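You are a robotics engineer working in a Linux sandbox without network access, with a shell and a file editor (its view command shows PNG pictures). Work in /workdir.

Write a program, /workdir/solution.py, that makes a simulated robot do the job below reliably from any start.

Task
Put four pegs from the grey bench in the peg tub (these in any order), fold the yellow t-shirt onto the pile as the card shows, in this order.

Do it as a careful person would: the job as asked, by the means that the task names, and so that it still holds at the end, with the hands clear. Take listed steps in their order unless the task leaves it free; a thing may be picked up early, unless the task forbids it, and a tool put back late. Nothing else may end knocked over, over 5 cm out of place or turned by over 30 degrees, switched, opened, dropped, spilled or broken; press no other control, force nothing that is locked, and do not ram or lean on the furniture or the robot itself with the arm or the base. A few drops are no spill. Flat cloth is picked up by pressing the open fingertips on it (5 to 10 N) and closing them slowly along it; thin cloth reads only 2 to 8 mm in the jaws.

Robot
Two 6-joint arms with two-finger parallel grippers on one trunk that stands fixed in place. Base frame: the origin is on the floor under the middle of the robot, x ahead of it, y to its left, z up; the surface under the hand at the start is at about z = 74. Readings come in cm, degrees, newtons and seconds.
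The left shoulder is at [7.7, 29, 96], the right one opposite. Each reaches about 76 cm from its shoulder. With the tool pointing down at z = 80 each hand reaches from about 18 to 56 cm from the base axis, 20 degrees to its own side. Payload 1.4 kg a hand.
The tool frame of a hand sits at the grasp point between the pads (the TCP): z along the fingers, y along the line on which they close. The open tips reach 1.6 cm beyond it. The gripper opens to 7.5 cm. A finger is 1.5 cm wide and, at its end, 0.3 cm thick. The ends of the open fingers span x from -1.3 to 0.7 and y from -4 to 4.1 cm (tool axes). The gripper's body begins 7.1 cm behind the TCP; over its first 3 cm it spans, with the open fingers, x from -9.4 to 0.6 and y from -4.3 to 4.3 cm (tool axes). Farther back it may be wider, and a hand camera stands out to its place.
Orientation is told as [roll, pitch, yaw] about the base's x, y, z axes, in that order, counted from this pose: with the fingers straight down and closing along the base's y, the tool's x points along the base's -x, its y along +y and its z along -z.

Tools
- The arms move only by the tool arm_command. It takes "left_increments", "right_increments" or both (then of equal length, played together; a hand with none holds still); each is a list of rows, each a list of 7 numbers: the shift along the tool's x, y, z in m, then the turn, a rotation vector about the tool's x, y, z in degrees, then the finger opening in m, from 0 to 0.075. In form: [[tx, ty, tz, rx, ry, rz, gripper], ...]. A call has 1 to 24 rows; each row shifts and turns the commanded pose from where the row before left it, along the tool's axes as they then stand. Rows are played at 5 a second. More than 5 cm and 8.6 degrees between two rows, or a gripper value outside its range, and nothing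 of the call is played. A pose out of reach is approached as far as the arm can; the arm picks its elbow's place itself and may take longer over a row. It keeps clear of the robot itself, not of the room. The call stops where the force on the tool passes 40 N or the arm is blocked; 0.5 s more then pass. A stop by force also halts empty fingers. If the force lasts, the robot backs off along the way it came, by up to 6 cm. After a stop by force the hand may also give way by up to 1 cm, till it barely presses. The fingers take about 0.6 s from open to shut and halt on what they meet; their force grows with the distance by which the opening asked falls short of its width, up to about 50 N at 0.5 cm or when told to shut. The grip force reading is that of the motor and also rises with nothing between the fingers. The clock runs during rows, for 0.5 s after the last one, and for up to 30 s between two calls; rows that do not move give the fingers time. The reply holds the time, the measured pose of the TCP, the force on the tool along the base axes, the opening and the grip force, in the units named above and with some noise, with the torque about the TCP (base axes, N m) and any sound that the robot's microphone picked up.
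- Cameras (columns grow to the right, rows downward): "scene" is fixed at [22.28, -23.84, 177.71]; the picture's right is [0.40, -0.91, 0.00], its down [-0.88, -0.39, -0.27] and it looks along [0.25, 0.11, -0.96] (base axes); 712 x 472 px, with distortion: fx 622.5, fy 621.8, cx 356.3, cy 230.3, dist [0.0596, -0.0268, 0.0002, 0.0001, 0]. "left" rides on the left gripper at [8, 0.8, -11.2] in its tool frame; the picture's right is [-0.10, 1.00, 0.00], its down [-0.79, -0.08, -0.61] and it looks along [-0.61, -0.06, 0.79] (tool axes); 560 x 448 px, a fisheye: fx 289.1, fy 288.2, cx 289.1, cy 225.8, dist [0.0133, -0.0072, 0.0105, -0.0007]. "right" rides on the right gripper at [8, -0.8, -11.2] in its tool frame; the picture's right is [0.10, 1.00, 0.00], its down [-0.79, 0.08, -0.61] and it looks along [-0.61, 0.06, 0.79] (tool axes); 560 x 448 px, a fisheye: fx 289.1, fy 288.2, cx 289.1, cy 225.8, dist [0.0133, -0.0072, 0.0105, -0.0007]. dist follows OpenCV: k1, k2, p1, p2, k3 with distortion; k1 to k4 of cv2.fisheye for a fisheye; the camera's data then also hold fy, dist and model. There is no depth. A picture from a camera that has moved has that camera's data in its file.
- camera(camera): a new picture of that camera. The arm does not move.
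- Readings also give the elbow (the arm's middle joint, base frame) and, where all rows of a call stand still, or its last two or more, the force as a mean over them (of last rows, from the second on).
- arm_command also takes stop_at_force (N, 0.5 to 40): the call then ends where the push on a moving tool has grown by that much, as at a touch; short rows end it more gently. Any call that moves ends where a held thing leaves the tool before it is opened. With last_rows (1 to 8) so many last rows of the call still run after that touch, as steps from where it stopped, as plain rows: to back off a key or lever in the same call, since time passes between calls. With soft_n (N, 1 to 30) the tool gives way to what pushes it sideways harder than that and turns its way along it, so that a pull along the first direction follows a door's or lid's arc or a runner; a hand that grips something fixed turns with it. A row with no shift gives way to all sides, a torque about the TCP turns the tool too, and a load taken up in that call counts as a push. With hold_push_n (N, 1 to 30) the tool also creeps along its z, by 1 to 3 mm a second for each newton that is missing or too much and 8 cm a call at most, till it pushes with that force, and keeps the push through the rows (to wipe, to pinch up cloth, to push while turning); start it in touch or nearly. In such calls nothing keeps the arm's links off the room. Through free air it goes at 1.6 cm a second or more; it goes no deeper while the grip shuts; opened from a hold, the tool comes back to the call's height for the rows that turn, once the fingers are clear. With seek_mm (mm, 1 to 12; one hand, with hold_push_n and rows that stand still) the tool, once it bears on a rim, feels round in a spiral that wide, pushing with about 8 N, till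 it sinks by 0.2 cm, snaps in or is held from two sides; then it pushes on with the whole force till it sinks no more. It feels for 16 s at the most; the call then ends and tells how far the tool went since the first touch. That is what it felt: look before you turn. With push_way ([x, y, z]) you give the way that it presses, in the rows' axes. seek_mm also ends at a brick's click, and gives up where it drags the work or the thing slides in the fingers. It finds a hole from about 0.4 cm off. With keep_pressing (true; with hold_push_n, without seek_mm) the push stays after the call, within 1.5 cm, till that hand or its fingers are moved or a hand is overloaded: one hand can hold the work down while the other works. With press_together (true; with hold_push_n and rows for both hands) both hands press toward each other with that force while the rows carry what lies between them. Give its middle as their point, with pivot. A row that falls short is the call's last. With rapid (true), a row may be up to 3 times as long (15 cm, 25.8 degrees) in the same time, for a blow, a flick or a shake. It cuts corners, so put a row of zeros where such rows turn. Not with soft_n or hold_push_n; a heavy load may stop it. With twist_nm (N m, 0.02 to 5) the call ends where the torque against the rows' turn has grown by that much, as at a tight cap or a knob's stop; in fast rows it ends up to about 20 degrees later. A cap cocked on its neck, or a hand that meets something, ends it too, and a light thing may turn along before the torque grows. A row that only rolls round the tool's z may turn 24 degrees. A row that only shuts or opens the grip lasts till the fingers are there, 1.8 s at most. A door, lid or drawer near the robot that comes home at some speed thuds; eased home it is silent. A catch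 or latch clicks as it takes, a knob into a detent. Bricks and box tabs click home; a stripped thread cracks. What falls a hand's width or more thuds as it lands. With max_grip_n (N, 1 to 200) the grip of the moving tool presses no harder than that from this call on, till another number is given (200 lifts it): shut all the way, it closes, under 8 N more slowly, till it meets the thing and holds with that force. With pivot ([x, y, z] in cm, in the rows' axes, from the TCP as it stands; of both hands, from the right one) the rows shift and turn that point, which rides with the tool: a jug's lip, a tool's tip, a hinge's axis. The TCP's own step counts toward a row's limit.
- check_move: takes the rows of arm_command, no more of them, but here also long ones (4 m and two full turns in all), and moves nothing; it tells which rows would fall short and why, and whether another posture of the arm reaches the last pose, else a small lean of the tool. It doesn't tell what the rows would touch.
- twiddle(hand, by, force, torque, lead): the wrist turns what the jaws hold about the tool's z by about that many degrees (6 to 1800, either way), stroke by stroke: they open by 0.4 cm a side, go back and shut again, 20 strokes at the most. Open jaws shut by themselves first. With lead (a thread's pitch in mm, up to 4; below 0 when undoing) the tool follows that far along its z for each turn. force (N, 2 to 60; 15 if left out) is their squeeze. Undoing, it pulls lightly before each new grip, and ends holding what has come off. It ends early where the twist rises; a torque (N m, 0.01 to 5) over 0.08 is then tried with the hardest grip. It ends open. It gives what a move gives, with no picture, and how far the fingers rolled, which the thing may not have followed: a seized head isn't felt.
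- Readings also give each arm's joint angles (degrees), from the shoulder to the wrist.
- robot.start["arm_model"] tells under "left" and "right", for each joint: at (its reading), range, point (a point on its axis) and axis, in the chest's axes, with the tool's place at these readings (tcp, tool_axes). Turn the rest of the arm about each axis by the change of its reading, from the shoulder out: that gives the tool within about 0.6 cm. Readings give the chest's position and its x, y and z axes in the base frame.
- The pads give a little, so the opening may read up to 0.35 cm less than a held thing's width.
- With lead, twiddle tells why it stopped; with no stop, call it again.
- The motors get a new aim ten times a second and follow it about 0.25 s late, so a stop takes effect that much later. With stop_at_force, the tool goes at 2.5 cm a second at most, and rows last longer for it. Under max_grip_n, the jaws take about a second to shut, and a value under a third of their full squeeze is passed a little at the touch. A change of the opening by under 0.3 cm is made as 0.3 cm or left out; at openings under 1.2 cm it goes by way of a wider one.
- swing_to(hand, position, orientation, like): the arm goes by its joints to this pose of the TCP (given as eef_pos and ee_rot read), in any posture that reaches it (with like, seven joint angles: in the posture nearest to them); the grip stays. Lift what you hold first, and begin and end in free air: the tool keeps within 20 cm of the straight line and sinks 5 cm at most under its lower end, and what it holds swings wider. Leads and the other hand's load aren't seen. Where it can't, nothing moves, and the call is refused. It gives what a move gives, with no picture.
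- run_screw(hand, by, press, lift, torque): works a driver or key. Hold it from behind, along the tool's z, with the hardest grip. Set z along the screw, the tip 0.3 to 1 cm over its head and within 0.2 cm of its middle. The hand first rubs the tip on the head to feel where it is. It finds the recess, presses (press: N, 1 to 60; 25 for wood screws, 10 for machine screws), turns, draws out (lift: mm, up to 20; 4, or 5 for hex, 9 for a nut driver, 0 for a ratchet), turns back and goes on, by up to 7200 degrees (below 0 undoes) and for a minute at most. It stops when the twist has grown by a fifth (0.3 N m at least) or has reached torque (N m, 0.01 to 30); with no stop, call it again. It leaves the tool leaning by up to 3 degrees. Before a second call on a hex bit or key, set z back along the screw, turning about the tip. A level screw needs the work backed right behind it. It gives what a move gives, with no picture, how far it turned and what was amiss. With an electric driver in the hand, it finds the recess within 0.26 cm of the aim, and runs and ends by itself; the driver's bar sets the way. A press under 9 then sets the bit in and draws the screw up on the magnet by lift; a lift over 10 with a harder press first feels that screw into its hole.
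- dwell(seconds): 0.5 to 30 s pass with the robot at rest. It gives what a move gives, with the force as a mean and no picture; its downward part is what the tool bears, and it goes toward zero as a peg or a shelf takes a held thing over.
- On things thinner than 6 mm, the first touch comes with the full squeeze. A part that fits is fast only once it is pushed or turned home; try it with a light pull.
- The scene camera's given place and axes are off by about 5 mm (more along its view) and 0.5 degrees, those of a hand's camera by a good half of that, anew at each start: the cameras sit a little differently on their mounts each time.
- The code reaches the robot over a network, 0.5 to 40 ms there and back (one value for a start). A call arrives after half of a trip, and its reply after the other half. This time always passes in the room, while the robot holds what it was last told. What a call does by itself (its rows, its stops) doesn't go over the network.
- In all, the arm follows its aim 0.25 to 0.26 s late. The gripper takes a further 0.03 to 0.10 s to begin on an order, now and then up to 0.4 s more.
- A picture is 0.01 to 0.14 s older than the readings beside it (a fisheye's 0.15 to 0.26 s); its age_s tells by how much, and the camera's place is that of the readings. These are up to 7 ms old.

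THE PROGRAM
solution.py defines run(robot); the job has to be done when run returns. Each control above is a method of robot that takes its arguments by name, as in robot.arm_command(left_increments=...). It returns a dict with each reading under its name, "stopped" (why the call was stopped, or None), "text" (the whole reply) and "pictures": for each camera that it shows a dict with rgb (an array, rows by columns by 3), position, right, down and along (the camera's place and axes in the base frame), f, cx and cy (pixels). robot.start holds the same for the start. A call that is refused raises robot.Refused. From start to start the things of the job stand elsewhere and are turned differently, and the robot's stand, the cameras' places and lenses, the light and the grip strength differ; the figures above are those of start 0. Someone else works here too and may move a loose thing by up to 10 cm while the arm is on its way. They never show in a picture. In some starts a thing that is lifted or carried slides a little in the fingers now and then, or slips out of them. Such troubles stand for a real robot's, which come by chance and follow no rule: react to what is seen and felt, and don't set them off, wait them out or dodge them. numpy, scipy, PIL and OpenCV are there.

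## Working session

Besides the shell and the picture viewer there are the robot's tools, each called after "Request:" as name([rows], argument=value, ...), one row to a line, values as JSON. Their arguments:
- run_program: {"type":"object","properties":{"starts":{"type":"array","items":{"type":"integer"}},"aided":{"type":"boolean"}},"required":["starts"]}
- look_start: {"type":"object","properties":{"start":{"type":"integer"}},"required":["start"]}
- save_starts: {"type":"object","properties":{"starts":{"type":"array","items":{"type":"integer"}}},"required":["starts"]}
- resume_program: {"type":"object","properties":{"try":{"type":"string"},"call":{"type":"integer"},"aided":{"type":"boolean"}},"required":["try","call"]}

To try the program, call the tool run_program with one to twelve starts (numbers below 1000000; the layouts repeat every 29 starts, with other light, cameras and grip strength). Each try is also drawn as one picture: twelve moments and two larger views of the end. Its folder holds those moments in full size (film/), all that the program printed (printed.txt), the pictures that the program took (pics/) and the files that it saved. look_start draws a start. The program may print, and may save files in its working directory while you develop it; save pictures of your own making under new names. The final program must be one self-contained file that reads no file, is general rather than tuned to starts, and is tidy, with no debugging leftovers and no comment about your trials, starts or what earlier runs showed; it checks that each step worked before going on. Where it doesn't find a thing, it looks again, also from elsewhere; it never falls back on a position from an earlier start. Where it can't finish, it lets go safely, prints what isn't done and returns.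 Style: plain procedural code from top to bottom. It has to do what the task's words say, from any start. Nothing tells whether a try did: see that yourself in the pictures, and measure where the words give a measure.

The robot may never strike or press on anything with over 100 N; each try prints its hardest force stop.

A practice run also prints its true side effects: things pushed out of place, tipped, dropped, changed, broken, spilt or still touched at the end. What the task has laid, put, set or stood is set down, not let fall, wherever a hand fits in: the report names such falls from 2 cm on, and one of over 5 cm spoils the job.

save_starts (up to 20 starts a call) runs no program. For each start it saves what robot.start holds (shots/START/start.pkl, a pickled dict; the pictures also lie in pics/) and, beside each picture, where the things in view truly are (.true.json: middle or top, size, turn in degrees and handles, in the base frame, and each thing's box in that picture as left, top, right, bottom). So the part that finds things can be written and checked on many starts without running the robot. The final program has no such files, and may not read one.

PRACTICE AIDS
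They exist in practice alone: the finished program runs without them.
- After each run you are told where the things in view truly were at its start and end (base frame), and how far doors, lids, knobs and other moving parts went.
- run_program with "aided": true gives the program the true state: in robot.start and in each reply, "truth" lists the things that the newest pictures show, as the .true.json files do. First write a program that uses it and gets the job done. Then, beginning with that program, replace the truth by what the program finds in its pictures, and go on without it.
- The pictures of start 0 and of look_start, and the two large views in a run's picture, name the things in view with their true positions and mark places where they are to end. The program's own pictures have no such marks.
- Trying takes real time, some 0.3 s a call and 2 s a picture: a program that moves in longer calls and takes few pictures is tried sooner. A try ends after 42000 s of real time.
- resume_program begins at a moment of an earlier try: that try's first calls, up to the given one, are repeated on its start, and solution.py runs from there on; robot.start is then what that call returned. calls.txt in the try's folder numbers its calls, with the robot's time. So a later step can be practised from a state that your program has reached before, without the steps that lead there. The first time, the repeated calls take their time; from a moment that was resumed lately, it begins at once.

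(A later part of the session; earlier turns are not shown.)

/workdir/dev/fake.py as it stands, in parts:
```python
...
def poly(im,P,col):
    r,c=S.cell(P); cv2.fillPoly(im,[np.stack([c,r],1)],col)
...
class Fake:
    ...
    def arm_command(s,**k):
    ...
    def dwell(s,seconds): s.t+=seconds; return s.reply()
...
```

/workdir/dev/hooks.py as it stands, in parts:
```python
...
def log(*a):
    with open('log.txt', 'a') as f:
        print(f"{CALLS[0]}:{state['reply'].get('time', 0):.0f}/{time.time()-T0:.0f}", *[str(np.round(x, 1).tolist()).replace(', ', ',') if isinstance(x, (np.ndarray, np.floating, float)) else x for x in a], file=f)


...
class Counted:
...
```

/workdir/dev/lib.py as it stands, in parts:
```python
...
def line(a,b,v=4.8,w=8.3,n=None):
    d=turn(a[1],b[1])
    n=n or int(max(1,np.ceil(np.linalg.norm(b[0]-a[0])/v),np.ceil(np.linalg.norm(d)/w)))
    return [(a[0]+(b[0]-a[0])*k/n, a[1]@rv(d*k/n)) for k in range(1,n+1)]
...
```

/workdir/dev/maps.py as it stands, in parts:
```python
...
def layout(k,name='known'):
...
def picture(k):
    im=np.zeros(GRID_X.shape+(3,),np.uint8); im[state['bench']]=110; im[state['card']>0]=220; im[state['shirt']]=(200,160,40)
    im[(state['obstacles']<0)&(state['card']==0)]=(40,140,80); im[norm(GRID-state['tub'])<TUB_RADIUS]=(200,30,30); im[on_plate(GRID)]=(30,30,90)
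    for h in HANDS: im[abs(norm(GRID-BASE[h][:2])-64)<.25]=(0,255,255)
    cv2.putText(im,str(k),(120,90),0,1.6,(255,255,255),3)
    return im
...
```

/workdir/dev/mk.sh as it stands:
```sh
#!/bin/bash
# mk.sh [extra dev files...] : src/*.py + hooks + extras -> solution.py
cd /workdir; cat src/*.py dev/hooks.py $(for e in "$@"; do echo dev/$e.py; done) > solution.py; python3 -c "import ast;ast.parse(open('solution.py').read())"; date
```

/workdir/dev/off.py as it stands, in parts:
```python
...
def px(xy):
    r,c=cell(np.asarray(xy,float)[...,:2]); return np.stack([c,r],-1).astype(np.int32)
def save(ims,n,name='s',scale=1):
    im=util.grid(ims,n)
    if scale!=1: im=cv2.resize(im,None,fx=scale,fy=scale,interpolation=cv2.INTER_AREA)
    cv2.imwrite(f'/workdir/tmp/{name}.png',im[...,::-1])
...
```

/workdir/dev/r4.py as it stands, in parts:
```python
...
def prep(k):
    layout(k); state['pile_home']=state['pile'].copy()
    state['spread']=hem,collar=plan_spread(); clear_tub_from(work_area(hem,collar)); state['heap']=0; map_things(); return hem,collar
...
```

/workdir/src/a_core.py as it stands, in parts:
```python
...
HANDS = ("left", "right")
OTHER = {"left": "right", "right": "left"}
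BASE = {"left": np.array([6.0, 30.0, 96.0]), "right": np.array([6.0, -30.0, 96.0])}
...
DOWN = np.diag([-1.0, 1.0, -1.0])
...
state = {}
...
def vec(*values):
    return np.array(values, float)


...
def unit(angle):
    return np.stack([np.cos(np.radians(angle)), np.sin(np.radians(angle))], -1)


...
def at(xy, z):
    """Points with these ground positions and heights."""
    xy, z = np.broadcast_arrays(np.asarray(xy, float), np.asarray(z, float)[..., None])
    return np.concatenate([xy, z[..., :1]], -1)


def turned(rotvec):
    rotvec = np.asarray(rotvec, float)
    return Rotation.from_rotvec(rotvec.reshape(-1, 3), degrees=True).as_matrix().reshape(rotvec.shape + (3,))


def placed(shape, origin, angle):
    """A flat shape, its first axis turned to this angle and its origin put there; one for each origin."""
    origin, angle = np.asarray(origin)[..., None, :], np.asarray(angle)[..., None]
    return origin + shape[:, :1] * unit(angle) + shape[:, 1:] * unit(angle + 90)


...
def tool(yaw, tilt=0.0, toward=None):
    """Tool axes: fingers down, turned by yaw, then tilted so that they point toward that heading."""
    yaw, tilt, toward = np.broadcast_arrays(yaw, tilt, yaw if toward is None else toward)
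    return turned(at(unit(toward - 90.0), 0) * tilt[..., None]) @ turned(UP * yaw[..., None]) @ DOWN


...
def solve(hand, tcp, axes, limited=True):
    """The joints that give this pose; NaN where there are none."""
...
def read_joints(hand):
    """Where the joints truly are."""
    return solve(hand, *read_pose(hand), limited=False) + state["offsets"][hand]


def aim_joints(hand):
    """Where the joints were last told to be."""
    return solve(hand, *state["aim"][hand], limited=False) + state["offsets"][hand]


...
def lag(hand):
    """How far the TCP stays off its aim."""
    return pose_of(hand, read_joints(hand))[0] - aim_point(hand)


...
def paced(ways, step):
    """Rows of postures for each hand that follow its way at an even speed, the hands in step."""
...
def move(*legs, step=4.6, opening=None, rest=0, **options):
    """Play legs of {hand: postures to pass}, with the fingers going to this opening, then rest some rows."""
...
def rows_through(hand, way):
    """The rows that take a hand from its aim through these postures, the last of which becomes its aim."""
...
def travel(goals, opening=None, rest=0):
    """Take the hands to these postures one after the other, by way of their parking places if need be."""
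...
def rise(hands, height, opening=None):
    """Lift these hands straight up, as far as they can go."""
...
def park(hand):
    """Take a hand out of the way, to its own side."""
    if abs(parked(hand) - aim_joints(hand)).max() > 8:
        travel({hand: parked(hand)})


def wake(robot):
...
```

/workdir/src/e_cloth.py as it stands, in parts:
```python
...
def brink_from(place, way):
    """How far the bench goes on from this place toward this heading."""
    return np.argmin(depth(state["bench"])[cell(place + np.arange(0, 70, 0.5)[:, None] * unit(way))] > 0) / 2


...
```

View /workdir/tmp/s.png

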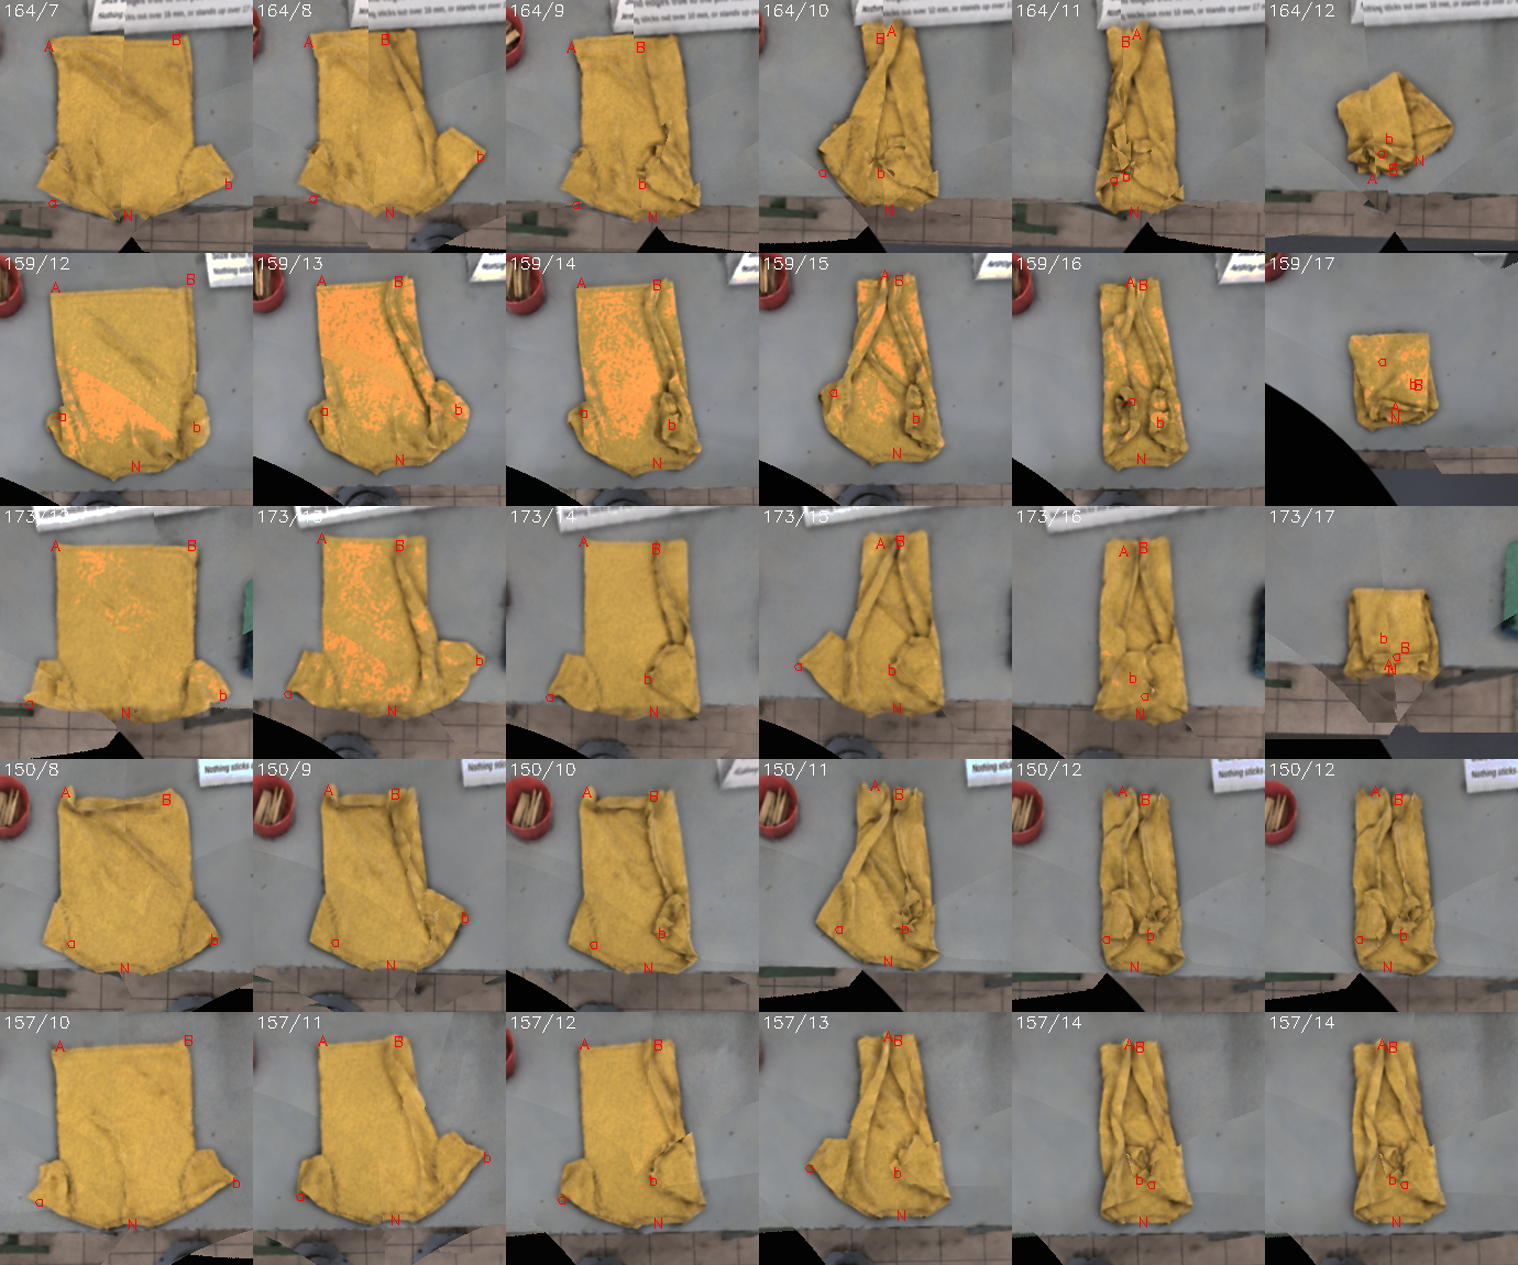

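```bash
cd /workdir; grep -hE "packet|stack|off |laid|pushed|pile now" runs/033_start124/log.txt runs/030_start{117,124,129,133}/log.txt | cut -c1-420 | head -50; python3 - <<'E'
import pickle,zlib,glob
f=sorted(glob.glob('/workdir/runs/033_start124/top*.pkl'))[-1]
print(pickle.loads(zlib.decompress(open(f,'rb').read()))[2])
E
```

```text
134:790/544 packet [47.6,0.5] 180.3 16.9 [[-7.8,-8.0,-8.0,-8.2,-8.5,-8.5,-8.5,-0.0],[8.0,8.5,8.2,8.2,8.5,8.8,8.5,0.0]] [[2.0,0.0,0.0,0.2,1.0],[19.5,20.0,20.2,21.5,19.5]]
164:837/761 laid [0.8,0.2,0.7] [-0.1,0.2,0.3] 0.6 0.5
174:854/812 stack ('gree', [43.3, -30.1, 77.1], -90.0, None, None) ('blue', [43.2, -31.2, 75.0], -93.0, None, None) ('t-sh', [42.0, -30.0, 79.8], None, 82.1, [[52.9, -38.7, 78.8], [52.6, -20.9, 78.7], [31.9, -22.0, 79.6], [33.0, -38.0, 79.9]])
174:854/812 off [-0.1,0.2,0.0,1.2,0.5]
174:854/812 stack edges [[-6.2,-8.2,-8.2,-8.5,-8.5,-8.5,-8.5,-8.8,-8.8,-8.5,-8.0],[7.8,8.0,8.5,8.8,8.8,8.8,9.0,9.2,9.2,9.2,8.2]]
728:1125/5576 packet [45.1,-5.8] 181.1 19.2 [[-10.0,-9.8,-9.5,-8.8,-8.2,-7.5,-6.2,-0.0],[9.2,9.5,9.5,9.5,9.8,9.2,7.0,0.0]] [[0.2,-0.2,0.0,0.0,-0.5],[14.8,18.0,19.5,19.8,18.8]]
764:1183/5799 laid [0.3,-0.0,0.5] [0.2,-0.2,0.1] 0.5 0.6
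775:1199/5832 stack ('gree', [47.2, -36.2, 77.1], -88.0, None, None) ('blue', [47.2, -37.1, 75.0], -90.0, None, None) ('t-sh', [45.4, -35.9, 79.8], None, 82.6, [[56.6, -28.7, 79.1], [37.2, -27.0, 79.2], [36.5, -45.4, 80.6], [53.0, -47.4, 77.3]])
775:1199/5832 off [-0.3,-0.8,-3.6,-0.1,2.9]
778:1208/5858 pushed right [24.7,54.7,82.5,51.1,110.5,-67.4] 260.6 [-0.5,-14.0,-13.0,0.0,0.0] [-0.2,-0.1,0.3]
786:1217/5869 stack ('gree', [46.3, -50.8, 77.1], -101.0, None, None) ('blue', [46.5, -50.9, 75.0], -99.0, None, None) ('t-sh', [44.6, -50.3, 79.8], None, 82.6, [[57.1, -45.8, 79.1], [38.5, -39.7, 79.2], [33.7, -57.6, 80.6], [49.5, -63.4, 77.3]])
786:1217/5869 pile now [44.8,-49.7,-17.6,20.6,17.4]
789:1226/5894 pushed right [4.8,54.6,82.8,51.4,110.3,-66.0] 260.6 [0.1,-14.0,8.1,0.0,0.0] [0.0,-0.1,0.3]
797:1236/5905 stack ('gree', [44.7, -64.9, 77.1], -102.0, None, None) ('blue', [45.0, -65.0, 75.0], -99.0, None, None) ('t-sh', [43.0, -64.3, 79.8], None, 82.6, [[55.6, -59.9, 79.1], [37.0, -53.7, 79.2], [32.1, -71.5, 80.6], [47.7, -77.5, 77.3]])
797:1236/5905 pile now [42.7,-63.7,-1.5,20.6,17.4]
800:1244/5927 pushed right [-16.1,39.6,113.0,21.6,111.3,-105.7] 257.4 [2.2,-8.3,-11.2,0.0,0.0] [-0.2,-0.2,0.7]
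808:1254/5943 stack ('gree', [46.7, -73.7, 77.1], -100.0, None, None) ('blue', [47.1, -71.1, 75.0], -96.0, None, None) ('t-sh', [45.0, -73.3, 79.7], None, 82.6, [[57.4, -68.6, 79.1], [38.7, -62.8, 79.3], [34.3, -80.9, 80.6], [50.1, -86.3, 77.1]])
808:1254/5943 pile now [45.1,-72.5,-7.4,20.6,17.4]
811:1259/5954 pushed right [-70.7,48.2,95.0,11.8,50.0,-54.0] -9.4 [3.5,0.4,-2.0,0.0,0.0] [-0.1,-0.3,0.3]
819:1267/5967 stack ('gree', [49.3, -73.8, 77.1], -101.0, None, None) ('blue', [49.6, -71.3, 75.0], -96.0, None, None) ('t-sh', [47.6, -73.4, 79.7], None, 82.6, [[60.2, -69.0, 79.1], [41.6, -62.7, 79.3], [36.8, -80.9, 79.8], [52.4, -86.5, 77.0]])
819:1267/5967 pile now [48.1,-72.5,-10.5,20.6,17.4]
495:806/3123 packet [47.5,1.7] 183.9 18.2 [[-9.0,-9.0,-9.2,-8.8,-8.2,-7.2,-6.8,-0.0],[8.5,9.0,9.2,9.5,9.0,8.2,7.2,0.0]] [[0.2,0.0,-0.2,0.0,0.0],[14.5,20.0,20.0,21.0,17.0]]
525:856/3386 laid [0.8,-0.0,0.6] [0.3,-0.1,0.4] 0.5 0.6
535:877/3515 stack ('gree', [44.3, -28.8, 77.1], -89.0, None, None) ('blue', [44.4, -30.5, 75.0], -93.0, None, None) ('t-sh', [43.3, -28.2, 79.6], None, 82.3, [[55.0, -35.6, 79.1], [53.6, -18.2, 78.7], [34.3, -19.3, 80.4], [33.6, -36.7, 79.7]])
535:877/3515 off [0.3,-0.4,1.7,0.7,4.0]
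538:885/3555 pushed right [34.9,57.6,76.9,58.5,107.9,-53.1] 267.6 [1.6,-13.9,-2.4,0.0,0.0] [-0.0,0.2,0.2]
546:894/3579 stack ('gree', [44.9, -42.4, 77.1], -96.0, None, None) ('blue', [45.2, -42.8, 75.0], -95.0, None, None) ('t-sh', [44.0, -41.7, 79.6], None, 82.3, [[55.3, -32.7, 78.3], [36.1, -31.8, 80.4], [33.4, -49.0, 79.7], [54.8, -50.4, 79.1]])
546:894/3579 pile now [43.2,-41.9,-8.2,21.0,17.8]
549:902/3615 pushed right [18.3,46.9,98.5,44.9,109.6,-61.7] 267.6 [2.9,-10.9,5.8,0.0,0.0] [-0.1,-0.0,0.3]
557:912/3636 stack ('gree', [46.6, -53.2, 77.1], -96.0, None, None) ('blue', [46.8, -53.2, 75.0], -94.0, None, None) ('t-sh', [45.7, -52.6, 79.6], None, 82.3, [[56.9, -43.5, 78.0], [37.9, -42.7, 80.6], [35.0, -60.0, 79.7], [56.5, -61.3, 79.1]])
557:912/3636 pile now [45.1,-53.0,-6.7,21.0,17.8]
501:786/3020 packet [45.0,-1.3] 176.2 18.0 [[-8.5,-8.8,-9.0,-8.8,-8.5,-7.8,-6.8,-0.0],[9.0,9.2,9.2,9.0,9.2,9.5,8.2,0.0]] [[0.5,0.0,-0.2,0.0,0.2],[15.5,21.0,19.0,20.8,19.2]]
523:826/3323 laid [0.1,0.3,0.3] [0.3,0.3,0.2] 0.4 0.6
534:843/3362 stack ('gree', [49.1, -36.8, 77.1], -77.0, None, None) ('blue', [49.4, -37.0, 75.0], -80.0, None, None) ('t-sh', [47.8, -37.3, 79.7], None, 82.8, [[59.8, -44.6, 78.7], [54.5, -25.7, 79.1], [37.6, -30.6, 79.1], [40.7, -47.8, 80.0]])
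534:843/3362 off [-0.3,-1.3,-0.3,-0.5,2.3]
537:852/3389 pushed right [24.4,48.2,95.5,40.5,111.6,-78.8] 285.7 [2.3,-12.2,1.7,0.0,0.0] [0.0,0.3,0.0]
545:862/3399 stack ('gree', [51.7, -48.8, 77.1], -76.0, None, None) ('blue', [51.9, -48.3, 75.0], -76.0, None, None) ('t-sh', [50.4, -49.5, 79.7], None, 82.8, [[62.5, -56.5, 78.4], [56.8, -37.7, 79.0], [40.0, -43.0, 79.1], [43.6, -60.2, 80.1]])
545:862/3399 pile now [50.2,-48.8,15.6,21.2,17.7]
655:1083/4879 packet [47.5,0.0] 181.9 18.3 [[-9.2,-9.2,-8.8,-8.8,-8.0,-7.5,-5.8,-0.0],[9.0,9.2,9.0,9.2,9.2,9.5,9.2,0.0]] [[0.5,0.0,-0.2,0.2,0.2],[13.5,19.8,19.8,20.2,19.8]]
695:1150/5221 laid [0.2,-0.2,0.4] [0.3,0.2,0.1] 0.3 0.5
706:1172/5325 stack ('gree', [51.2, -32.0, 77.1], -67.0, None, None) ('blue', [51.4, -33.0, 75.0], -70.0, None, None) ('t-sh', [50.7, -32.2, 79.9], None, 82.2, [[63.6, -34.6, 80.1], [57.5, -21.0, 79.5], [39.0, -28.4, 80.1], [45.7, -43.6, 78.7]])
706:1172/5325 off [0.6,-0.1,0.3,-0.0,3.2]
709:1181/5355 pushed right [29.4,50.1,91.7,39.7,112.0,-86.1] 294.2 [2.1,-13.8,-1.6,0.0,0.0] [0.3,-0.1,0.6]
717:1191/5373 stack ('gree', [55.1, -45.7, 77.1], -69.0, None, None) ('blue', [54.3, -43.8, 75.0], -66.0, None, None) ('t-sh', [54.6, -46.1, 79.9], None, 82.2, [[67.4, -49.0, 80.0], [61.9, -35.1, 79.5], [43.0, -41.8, 80.1], [49.1, -57.3, 78.7]])
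717:1191/5373 pile now [53.6,-46.0,25.3,21.0,17.3]
720:1198/5402 pushed right [8.3,44.4,101.4,17.3,133.5,66.3] 294.2 [1.0,-13.5,-1.1,0.0,0.0] [0.7,0.3,0.6]
728:1206/5422 stack ('gree', [60.3, -58.7, 77.1], -56.0, None, None) ('blue', [58.7, -56.3, 75.0], -52.0, None, None) ('t-sh', [59.9, -59.2, 79.9], None, 82.1, [[73.1, -59.1, 80.0], [64.4, -46.9, 79.5], [47.6, -57.8, 80.0], [57.2, -71.4, 78.7]])
728:1206/5422 pile now [59.7,-58.6,36.4,21.0,17.3]
{'name': 'yellow t-shirt', 'centre': [42.0, -30.0, 79.8], 'corners': [[52.9, -38.7, 78.8], [52.6, -20.9, 78.7], [31.9, -22.0, 79.6], [33.0, -38.0, 79.9]], 'top_z': 82.1, 'own_corners': [[49.7, -27.2, 79.6], [49.2, -35.1, 78.5], [48.3, -35.7, 78.9], [43.5, -24.3, 80.6]], 'lies_open': 0.27, 'neck': [53.6, -28.7, 79.1]}
```

```bash
cd /workdir; cat > dev/m35.py <<'E'
from r4 import *
ims=[]
for k in map(int,sys.argv[1:]):
    layout(k); im0=picture(k); t0=state['tub']
    hem,collar=prep(k); im=picture(k); cv2.circle(im,tuple(px(t0).tolist()),22,(255,120,120),2)
    poly(im,placed(vec((0,-15.3),(0,15.3),(26,15.3),(33,24),(43.5,5),(43.5,-5),(33,-24),(26,-15.3)),hem,collar),(255,255,0))
    for x in range(-20,100,20): cv2.line(im,tuple(px([x,75]).tolist()),tuple(px([x,-100]).tolist()),(70,70,70),1); cv2.putText(im,str(x),tuple(px([x,-90]).tolist()),0,.6,(255,255,255),2)
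    for y in range(-80,80,20): cv2.line(im,tuple(px([100,y]).tolist()),tuple(px([-25,y]).tolist()),(70,70,70),1); cv2.putText(im,str(y),tuple(px([-20,y]).tolist()),0,.6,(255,255,255),2)
    print(k,hem,collar,brink_from(hem+8*unit(collar),collar)+8,state['pile'].round(1),t0.round(),state['tub'].round())
    ims.append(im)
save(ims,3,scale=.72)
E
python3 dev/m35.py 4 16 27 7 10 21 3 9 2
```

```text
4 [ 59.75 -18.25] 220.0 8.0 [  7.5 -67.9 -46.6  21.6  17.9] [ 61. -27.] [56.  3.]
16 [66.25 -9.5 ] 225.0 8.0 [  3.4 -68.  -42.   21.   17.6] [ 63. -23.] [59.  8.]
27 [ 62. -14.] 230.0 8.0 [  3.2 -69.9 -39.9  21.3  17.9] [ 64. -32.] [59. -2.]
7 [60.    9.75] 150.0 51.0 [ 32.9 -40.8   0.   21.   17.7] [44. 29.] [65. 42.]
10 [56.25  2.25] 180.0 39.5 [ 51.3 -55.6 -14.5  20.9  17.6] [39. 18.] [66. 33.]
21 [ 64.   -10.75] 187.5 43.5 [ 40.9 -76.2 -29.1  21.6  18. ] [45.  2.] [64. 16.]
3 [60.25 -6.25] 187.5 39.5 [ 46.  -50.  -22.5  21.   17.6] [59. 29.] [59. 29.]
9 [64.25 -0.25] 162.5 44.5 [ 41.1 -59.4  -3.8  21.1  17.6] [ 34. -13.] [66. 26.]
2 [66.    0.25] 180.0 46.0 [ 48.8 -62.  -10.6  20.9  17.5] [54. 10.] [66. 30.]
```

View /workdir/tmp/s.png

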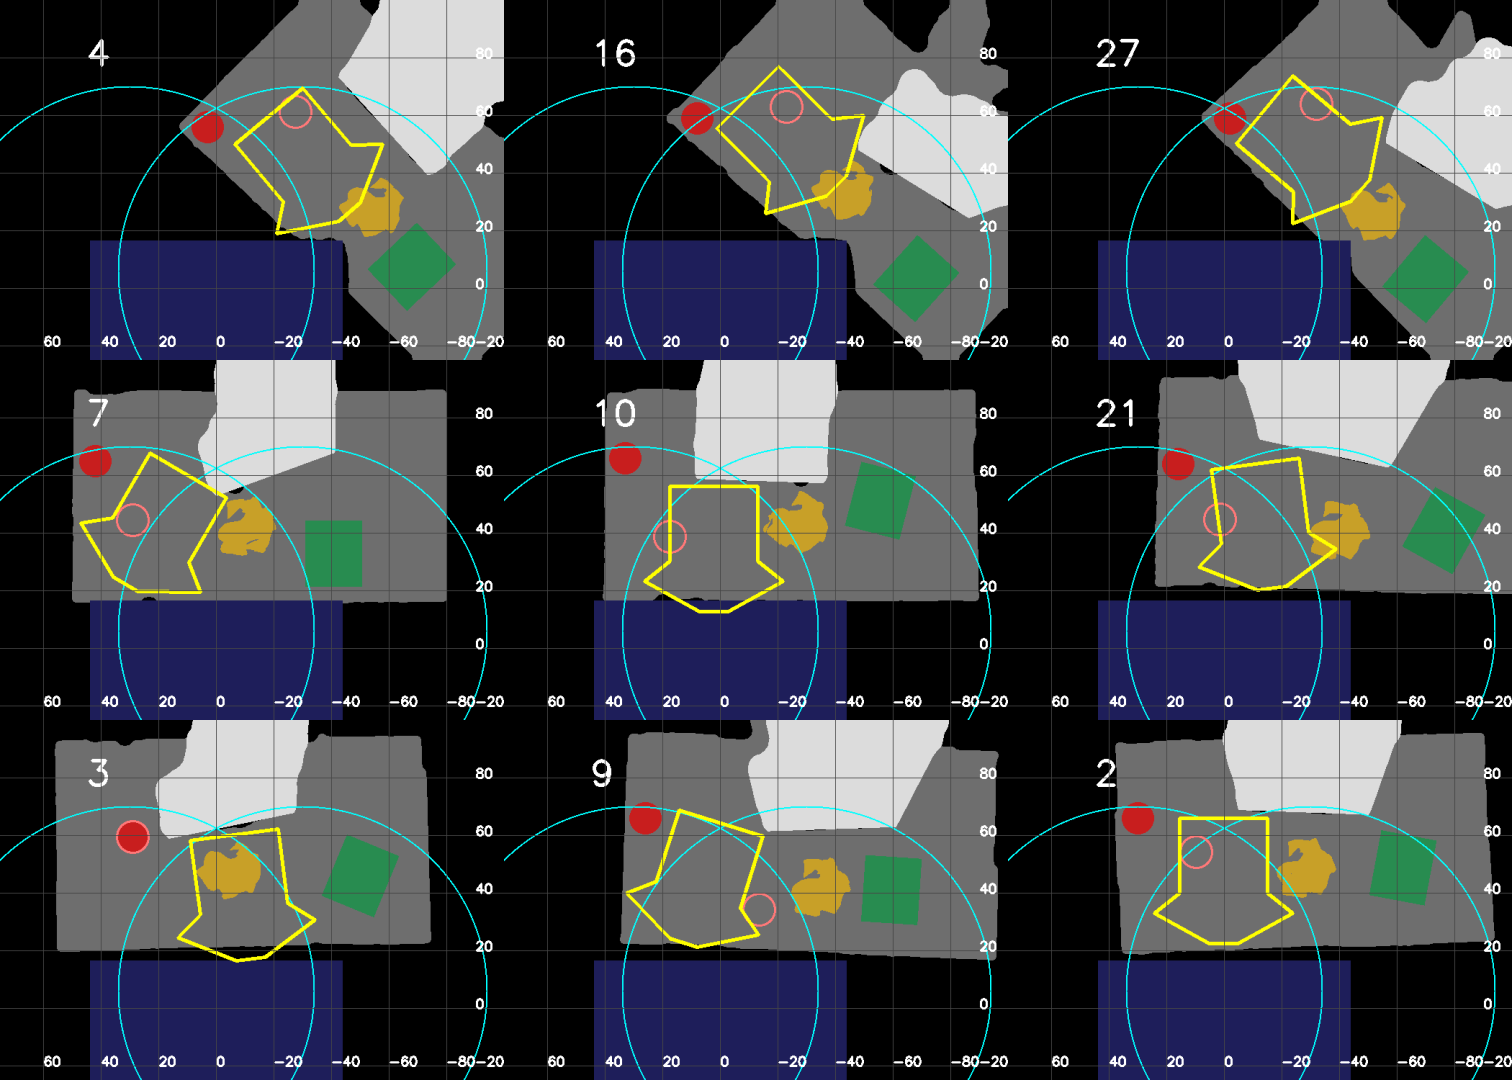

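```bash
cd /workdir; cat > dev/w1.py <<'E'


def run(robot):
    robot = Counted(robot); wake(robot)
    def settle(tag, hand):
        state['reply'] = robot.dwell(seconds=1.0); log(tag, hand, lag(hand), read_joints(hand) - aim_joints(hand), state['reply'][hand + '_joint angles'])
    def swing(hand):
        tcp, axes = state['aim'][hand]
        t = state['reply']['time']
        try:
            r = state['reply'] = robot.swing_to(hand=hand, position=tcp.tolist(), orientation=Rotation.from_matrix(axes @ DOWN).as_euler('xyz', degrees=True).tolist(), like=list(state['reply'][hand + '_joint angles']))
            log('swing', r['time'] - t, r['stopped'], r['text'][:200].replace('\n', ' / '))
        except robot.Refused as e: log('refused', e)
    try:
        for hand in HANDS:
            park(OTHER[hand])
            J = solve(hand, at(BASE[hand][:2] + 40 * unit(0), 92), tool(0., 10.))
            travel({hand: J}); settle('ref', hand)
            swing(hand); settle('null swing', hand)
            # spoil the aim
            tcp, axes = state['aim'][hand]; state['aim'][hand] = tcp + vec(2, -1.5, 1), turned(vec(0, 3, 4)) @ axes
            move({hand: [J]}); settle('spoilt', hand)
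            swing(hand); settle('swung', hand)
            rise([hand], 8); move({hand: [J]}); settle('back', hand)
            # near the bench, and joint 4 toward its end
            for j4 in (70, 76, 80, 84):
                K = vec(0, 10, 75, j4, 90, 0); move({hand: [K]}); settle(f'j4 {j4}', hand)
            swing(hand); settle('swung', hand)
            K = vec(0, 10, 75, 97, 90, 0)
            rows = rows_through(hand, paced({hand: [aim_joints(hand), K]}, 4)[hand]); r = state['reply'] = robot.arm_command(**{hand + '_increments': rows}); log(r['stopped'], [l for l in r['text'].split('\n') if 'reach' in l]); settle('beyond', hand)
            rows = rows_through(hand, paced({hand: [aim_joints(hand), J]}, 4)[hand]); r = state['reply'] = robot.arm_command(**{hand + '_increments': rows}); settle('back without resync', hand)
            swing(hand); settle('swung', hand)
            move({hand: [solve(hand, at(BASE[hand][:2] + 40 * unit(0), 84), tool(0., 10.))]}); settle('low', hand)
            swing(hand); settle('swung low', hand); rise([hand], 10)
    except Exception: log(traceback.format_exc())
E
dev/mk.sh w1
```

```text
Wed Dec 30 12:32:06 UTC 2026
```

Request:
run_program(starts=[147], aided=true)

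```text
start 147: the program ran to its end; ended at 86 s after 66 calls; force stops 0; side effects: none; picture: runs/035_start147/film.png
truly, at the start (base frame, cm): peg middle [31.3, -7.6, 74.8], turned 25.0 degrees; peg tub middle [55.0, 8.1, 76.3], turned -20.0 degrees; peg middle [31.5, 12.8, 74.8], turned 35.0 degrees; peg middle [31.4, 0.2, 74.8], turned 31.0 degrees; peg middle [41.6, 7.3, 74.8], turned -37.0 degrees; yellow t-shirt middle [50.2, -29.7, 76.2], its own corners (two of the hem, then the upper outer ends) [[46.2, -33.6, 74.3], [50.4, -29.0, 74.2], [55.3, -34.5, 74.1], [42.3, -20.3, 74.2]], the middle of its top edge [53.4, -24.9, 74.2], 22% lying open
truly, at the end (base frame, cm): peg middle [31.3, -7.6, 74.8], turned 25.0 degrees; peg tub middle [55.0, 8.1, 76.3], turned -20.0 degrees; peg middle [31.5, 12.8, 74.8], turned 35.0 degrees; peg middle [31.4, 0.2, 74.8], turned 31.0 degrees; peg middle [41.6, 7.3, 74.8], turned -37.0 degrees; yellow t-shirt middle [50.2, -29.7, 76.2], its own corners (two of the hem, then the upper outer ends) [[46.2, -33.6, 74.3], [50.4, -29.0, 74.2], [55.3, -34.5, 74.1], [42.3, -20.3, 74.2]], the middle of its top edge [53.4, -24.9, 74.2], 22% lying open; folding card middle [79.1, -30.3, 87.3], turned -94.0 degrees; folded green t-shirt middle [49.1, -63.8, 77.1], turned -103.0 degrees; folded blue t-shirt middle [48.7, -64.8, 75.0], turned -106.0 degrees
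```

```bash
cd /workdir; cat runs/035_start147/log.txt | cut -c1-300
```

```text
3:7/5 ref left [0.0,-0.1,-0.1] [-0.1,0.2,-0.0,-0.1,-0.2,-0.3] [0.2, 29.8, 0.0, 79.8, 60.4, 90.2, 0.4]
4:8/5 swing 0.8 None time: 7.5 / left_eef_pos: [46.01, 30.04, 91.95] / left_ee_rot: [0.1, -9.9, 0.2] / left_wrist_force: [-3.5, -0.4, -1.4] / left_ft_torque: [0.02, -0.07, 0.06] / left_width: 7.5 / left_gripper_force: 0.1 / left_joint 
5:9/6 null swing left [0.0,0.1,-0.0] [0.0,0.2,-0.1,0.1,-0.1,-0.2] [0.0, 29.8, 0.0, 79.7, 60.6, 90.2, 0.2]
7:11/7 spoilt left [-1.9,1.6,-1.3] [2.3,-6.1,11.9,-8.2,1.2,5.9] [-2.3, 23.5, 0.0, 91.8, 52.4, 88.8, -5.9]
8:12/8 swing 0.9 None time: 12.2 / left_eef_pos: [46.09, 29.97, 92.09] / left_ee_rot: [-0.1, -10.5, -0.4] / left_wrist_force: [-6.2, 0.3, -2.1] / left_ft_torque: [-0.02, -0.02, -0.06] / left_width: 7.5 / left_gripper_force: 0.1 / left_j
9:14/9 swung left [0.1,-0.0,0.1] [-0.0,-0.2,0.1,-0.3,0.1,0.2] [0.0, 29.5, 0.0, 79.9, 60.3, 89.8, -0.2]
12:17/11 back left [-0.2,-0.1,-0.1] [-0.1,-0.0,0.2,0.3,0.2,0.0] [0.1, 29.6, 0.0, 80.1, 60.7, 89.8, 0.0]
14:20/13 j4 70 left [0.1,-0.0,-0.2] [-0.1,0.0,0.4,-0.4,-0.1,0.1] [0.1, 9.9, 0.0, 75.5, 69.6, 90.0, -0.1]
16:22/14 j4 76 left [0.1,-0.0,-0.0] [-0.0,0.2,-0.1,-0.2,0.1,0.1] [0.1, 10.0, 0.0, 75.2, 75.7, 90.0, -0.1]
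18:25/16 j4 80 left [0.1,-0.1,-0.1] [-0.2,0.1,0.1,-0.3,-0.1,0.1] [0.2, 9.9, 0.0, 75.3, 79.7, 90.1, -0.1]
20:27/17 j4 84 left [0.9,0.0,0.0] [0.0,0.2,-0.2,-1.8,0.0,0.0] [0.0, 10.0, 0.0, 74.9, 82.2, 90.0, 0.0]
21:28/17 swing 0.7 None time: 27.6 / left_eef_pos: [37.53, 30.0, 105.72] / left_ee_rot: [0.0, -12.8, 0.0] / left_wrist_force: [-4.3, -0.1, -3.9] / left_ft_torque: [0.03, -0.32, 0.01] / left_width: 7.5 / left_gripper_force: 0.0 / left_join
22:29/18 swung left [0.9,0.0,0.0] [0.0,0.2,-0.3,-1.7,0.0,0.0] [0.0, 10.0, 0.0, 74.9, 82.2, 90.0, 0.0]
23:30/19 None ['left hand out of reach, approached as far as the arm can: row 1 (row 1: joint 4 at its end (1 is at the shoulder); short by 0.9 cm and 2.0 degrees)']
24:31/19 beyond left [5.9,0.0,-0.7] [-0.0,-0.3,0.7,-14.5,-0.1,0.1] [0.0, 9.6, 0.0, 75.8, 82.5, 90.1, 0.0]
26:35/21 back without resync left [5.4,0.1,2.0] [0.0,3.9,-10.1,-2.6,-0.1,0.0] [-0.1, 33.5, 0.0, 69.8, 57.9, 90.1, 0.0]
27:36/22 swing 0.9 None time: 35.6 / left_eef_pos: [46.0, 30.02, 91.89] / left_ee_rot: [0.1, -9.9, -0.1] / left_wrist_force: [3.4, -0.2, 0.2] / left_ft_torque: [0.02, 0.04, 0.01] / left_width: 7.5 / left_gripper_force: 0.1 / left_joint an
28:37/23 swung left [-0.0,0.0,-0.1] [0.0,0.2,-0.0,0.0,-0.1,0.1] [0.0, 29.8, 0.0, 79.9, 60.5, 90.1, -0.1]
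30:40/24 low left [-0.1,-0.0,0.2] [-0.1,-0.6,0.4,-0.0,-0.1,0.0] [0.1, 33.5, 0.0, 92.1, 44.3, 90.1, 0.0]
31:40/25 swing 0.8 None time: 40.4 / left_eef_pos: [45.98, 29.98, 84.07] / left_ee_rot: [0.1, -10.1, 0.0] / left_wrist_force: [-5.7, -0.6, 0.8] / left_ft_torque: [0.02, -0.03, 0.01] / left_width: 7.5 / left_gripper_force: 0.1 / left_joint
32:42/26 swung low left [-0.0,-0.0,0.1] [-0.1,-0.2,0.1,-0.0,-0.1,-0.1] [0.0, 33.8, 0.0, 91.8, 44.2, 90.1, 0.0]
36:50/31 ref right [-0.0,0.2,0.2] [0.2,-0.1,-0.4,0.5,-0.1,0.0] [0.2, 29.5, 0.0, 79.5, 60.9, 89.9, 0.0]
37:50/31 swing 0.8 None time: 50.5 / left_eef_pos: [19.81, 53.52, 103.14] / left_ee_rot: [0.1, -11.9, 59.4] / left_wrist_force: [1.0, 3.4, 0.9] / left_ft_torque: [-0.01, -0.08, -0.08] / left_width: 7.5 / left_gripper_force: 0.0 / left_joi
38:52/32 null swing right [-0.1,0.1,0.1] [0.1,-0.2,0.2,0.0,-0.1,0.0] [0.1, 29.5, 0.0, 79.9, 60.6, 89.9, 0.0]
40:54/33 spoilt right [-1.9,1.7,-1.2] [2.3,-6.2,11.9,-8.2,1.1,5.9] [2.4, 23.5, 0.0, 91.7, 52.3, 91.2, 5.9]
41:55/34 swing 0.8 None time: 55.1 / left_eef_pos: [19.8, 53.51, 103.14] / left_ee_rot: [0.1, -11.9, 59.4] / left_wrist_force: [1.0, 2.4, 1.6] / left_ft_torque: [-0.05, -0.04, -0.08] / left_width: 7.5 / left_gripper_force: 0.0 / left_join
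42:57/35 swung right [-0.0,-0.0,0.0] [0.1,-0.6,0.8,-0.7,0.4,0.3] [0.1, 29.1, 0.0, 80.6, 59.9, 90.4, 0.4]
45:60/38 back right [-0.0,-0.1,0.0] [-0.0,-0.2,0.3,-0.2,0.5,0.3] [0.0, 29.5, 0.0, 80.0, 60.4, 90.4, 0.3]
47:63/40 j4 70 right [0.2,-0.2,-0.1] [-0.3,0.7,-0.8,0.2,-0.0,-0.0] [-0.2, 10.5, 0.0, 74.5, 70.1, 90.0, 0.0]
49:66/41 j4 76 right [0.2,-0.1,0.1] [-0.2,0.1,-0.4,-0.1,0.1,0.0] [-0.2, 9.9, 0.0, 74.9, 75.8, 90.1, 0.0]
51:68/43 j4 80 right [0.1,-0.0,-0.0] [-0.1,0.1,-0.1,-0.2,-0.1,-0.0] [-0.1, 10.0, 0.0, 75.0, 79.7, 89.9, 0.0]
53:70/44 j4 84 right [0.1,0.0,0.0] [0.0,0.1,-0.2,0.0,-0.1,-0.1] [0.1, 9.9, 0.0, 75.0, 83.9, 89.9, 0.0]
54:71/45 swing 0.7 None time: 70.9 / left_eef_pos: [19.79, 53.49, 103.14] / left_ee_rot: [0.1, -11.9, 59.4] / left_wrist_force: [-0.2, 1.6, 0.6] / left_ft_torque: [-0.02, 0.01, -0.04] / left_width: 7.5 / left_gripper_force: 0.0 / left_joi
55:72/46 swung right [0.1,0.0,0.0] [0.0,0.1,-0.3,0.0,-0.1,-0.1] [0.1, 10.0, 0.0, 75.0, 83.9, 89.9, 0.0]
56:73/46 None ['right hand out of reach, approached as far as the arm can: row 1 (row 1: joint 4 at its end (1 is at the shoulder); short by 0.9 cm and 3.0 degrees)']
57:75/47 beyond right [3.8,-0.0,-0.7] [-0.1,-0.4,0.9,-9.7,-0.1,0.0] [-0.1, 9.6, 0.0, 75.9, 87.4, 89.9, 0.0]
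59:78/49 back without resync right [5.4,-0.0,1.7] [-0.0,4.2,-9.9,-3.0,0.1,0.2] [0.0, 33.8, 0.0, 70.0, 57.5, 90.0, 0.1]
60:79/50 swing 0.9 None time: 78.9 / left_eef_pos: [19.79, 53.49, 103.15] / left_ee_rot: [0.1, -11.9, 59.4] / left_wrist_force: [0.6, 1.1, 0.9] / left_ft_torque: [0.0, 0.02, -0.07] / left_width: 7.5 / left_gripper_force: 0.1 / left_joint 
61:80/51 swung right [0.0,0.0,0.0] [0.0,0.0,-0.1,-0.0,0.0,0.2] [0.0, 29.7, 0.0, 79.7, 60.5, 90.0, 0.2]
63:83/52 low right [0.2,-0.0,0.2] [-0.0,0.2,-0.8,0.6,0.0,0.2] [-0.1, 34.2, 0.0, 90.9, 44.9, 90.0, 0.2]
64:84/53 swing 0.8 None time: 83.7 / left_eef_pos: [19.79, 53.49, 103.15] / left_ee_rot: [0.1, -11.9, 59.4] / left_wrist_force: [-0.5, 0.4, 0.1] / left_ft_torque: [0.0, -0.01, -0.02] / left_width: 7.5 / left_gripper_force: 0.1 / left_join
65:85/54 swung low right [-0.0,-0.0,-0.0] [-0.0,0.2,-0.3,0.4,0.0,0.1] [0.0, 34.2, 0.0, 91.5, 44.6, 90.0, 0.2]
```

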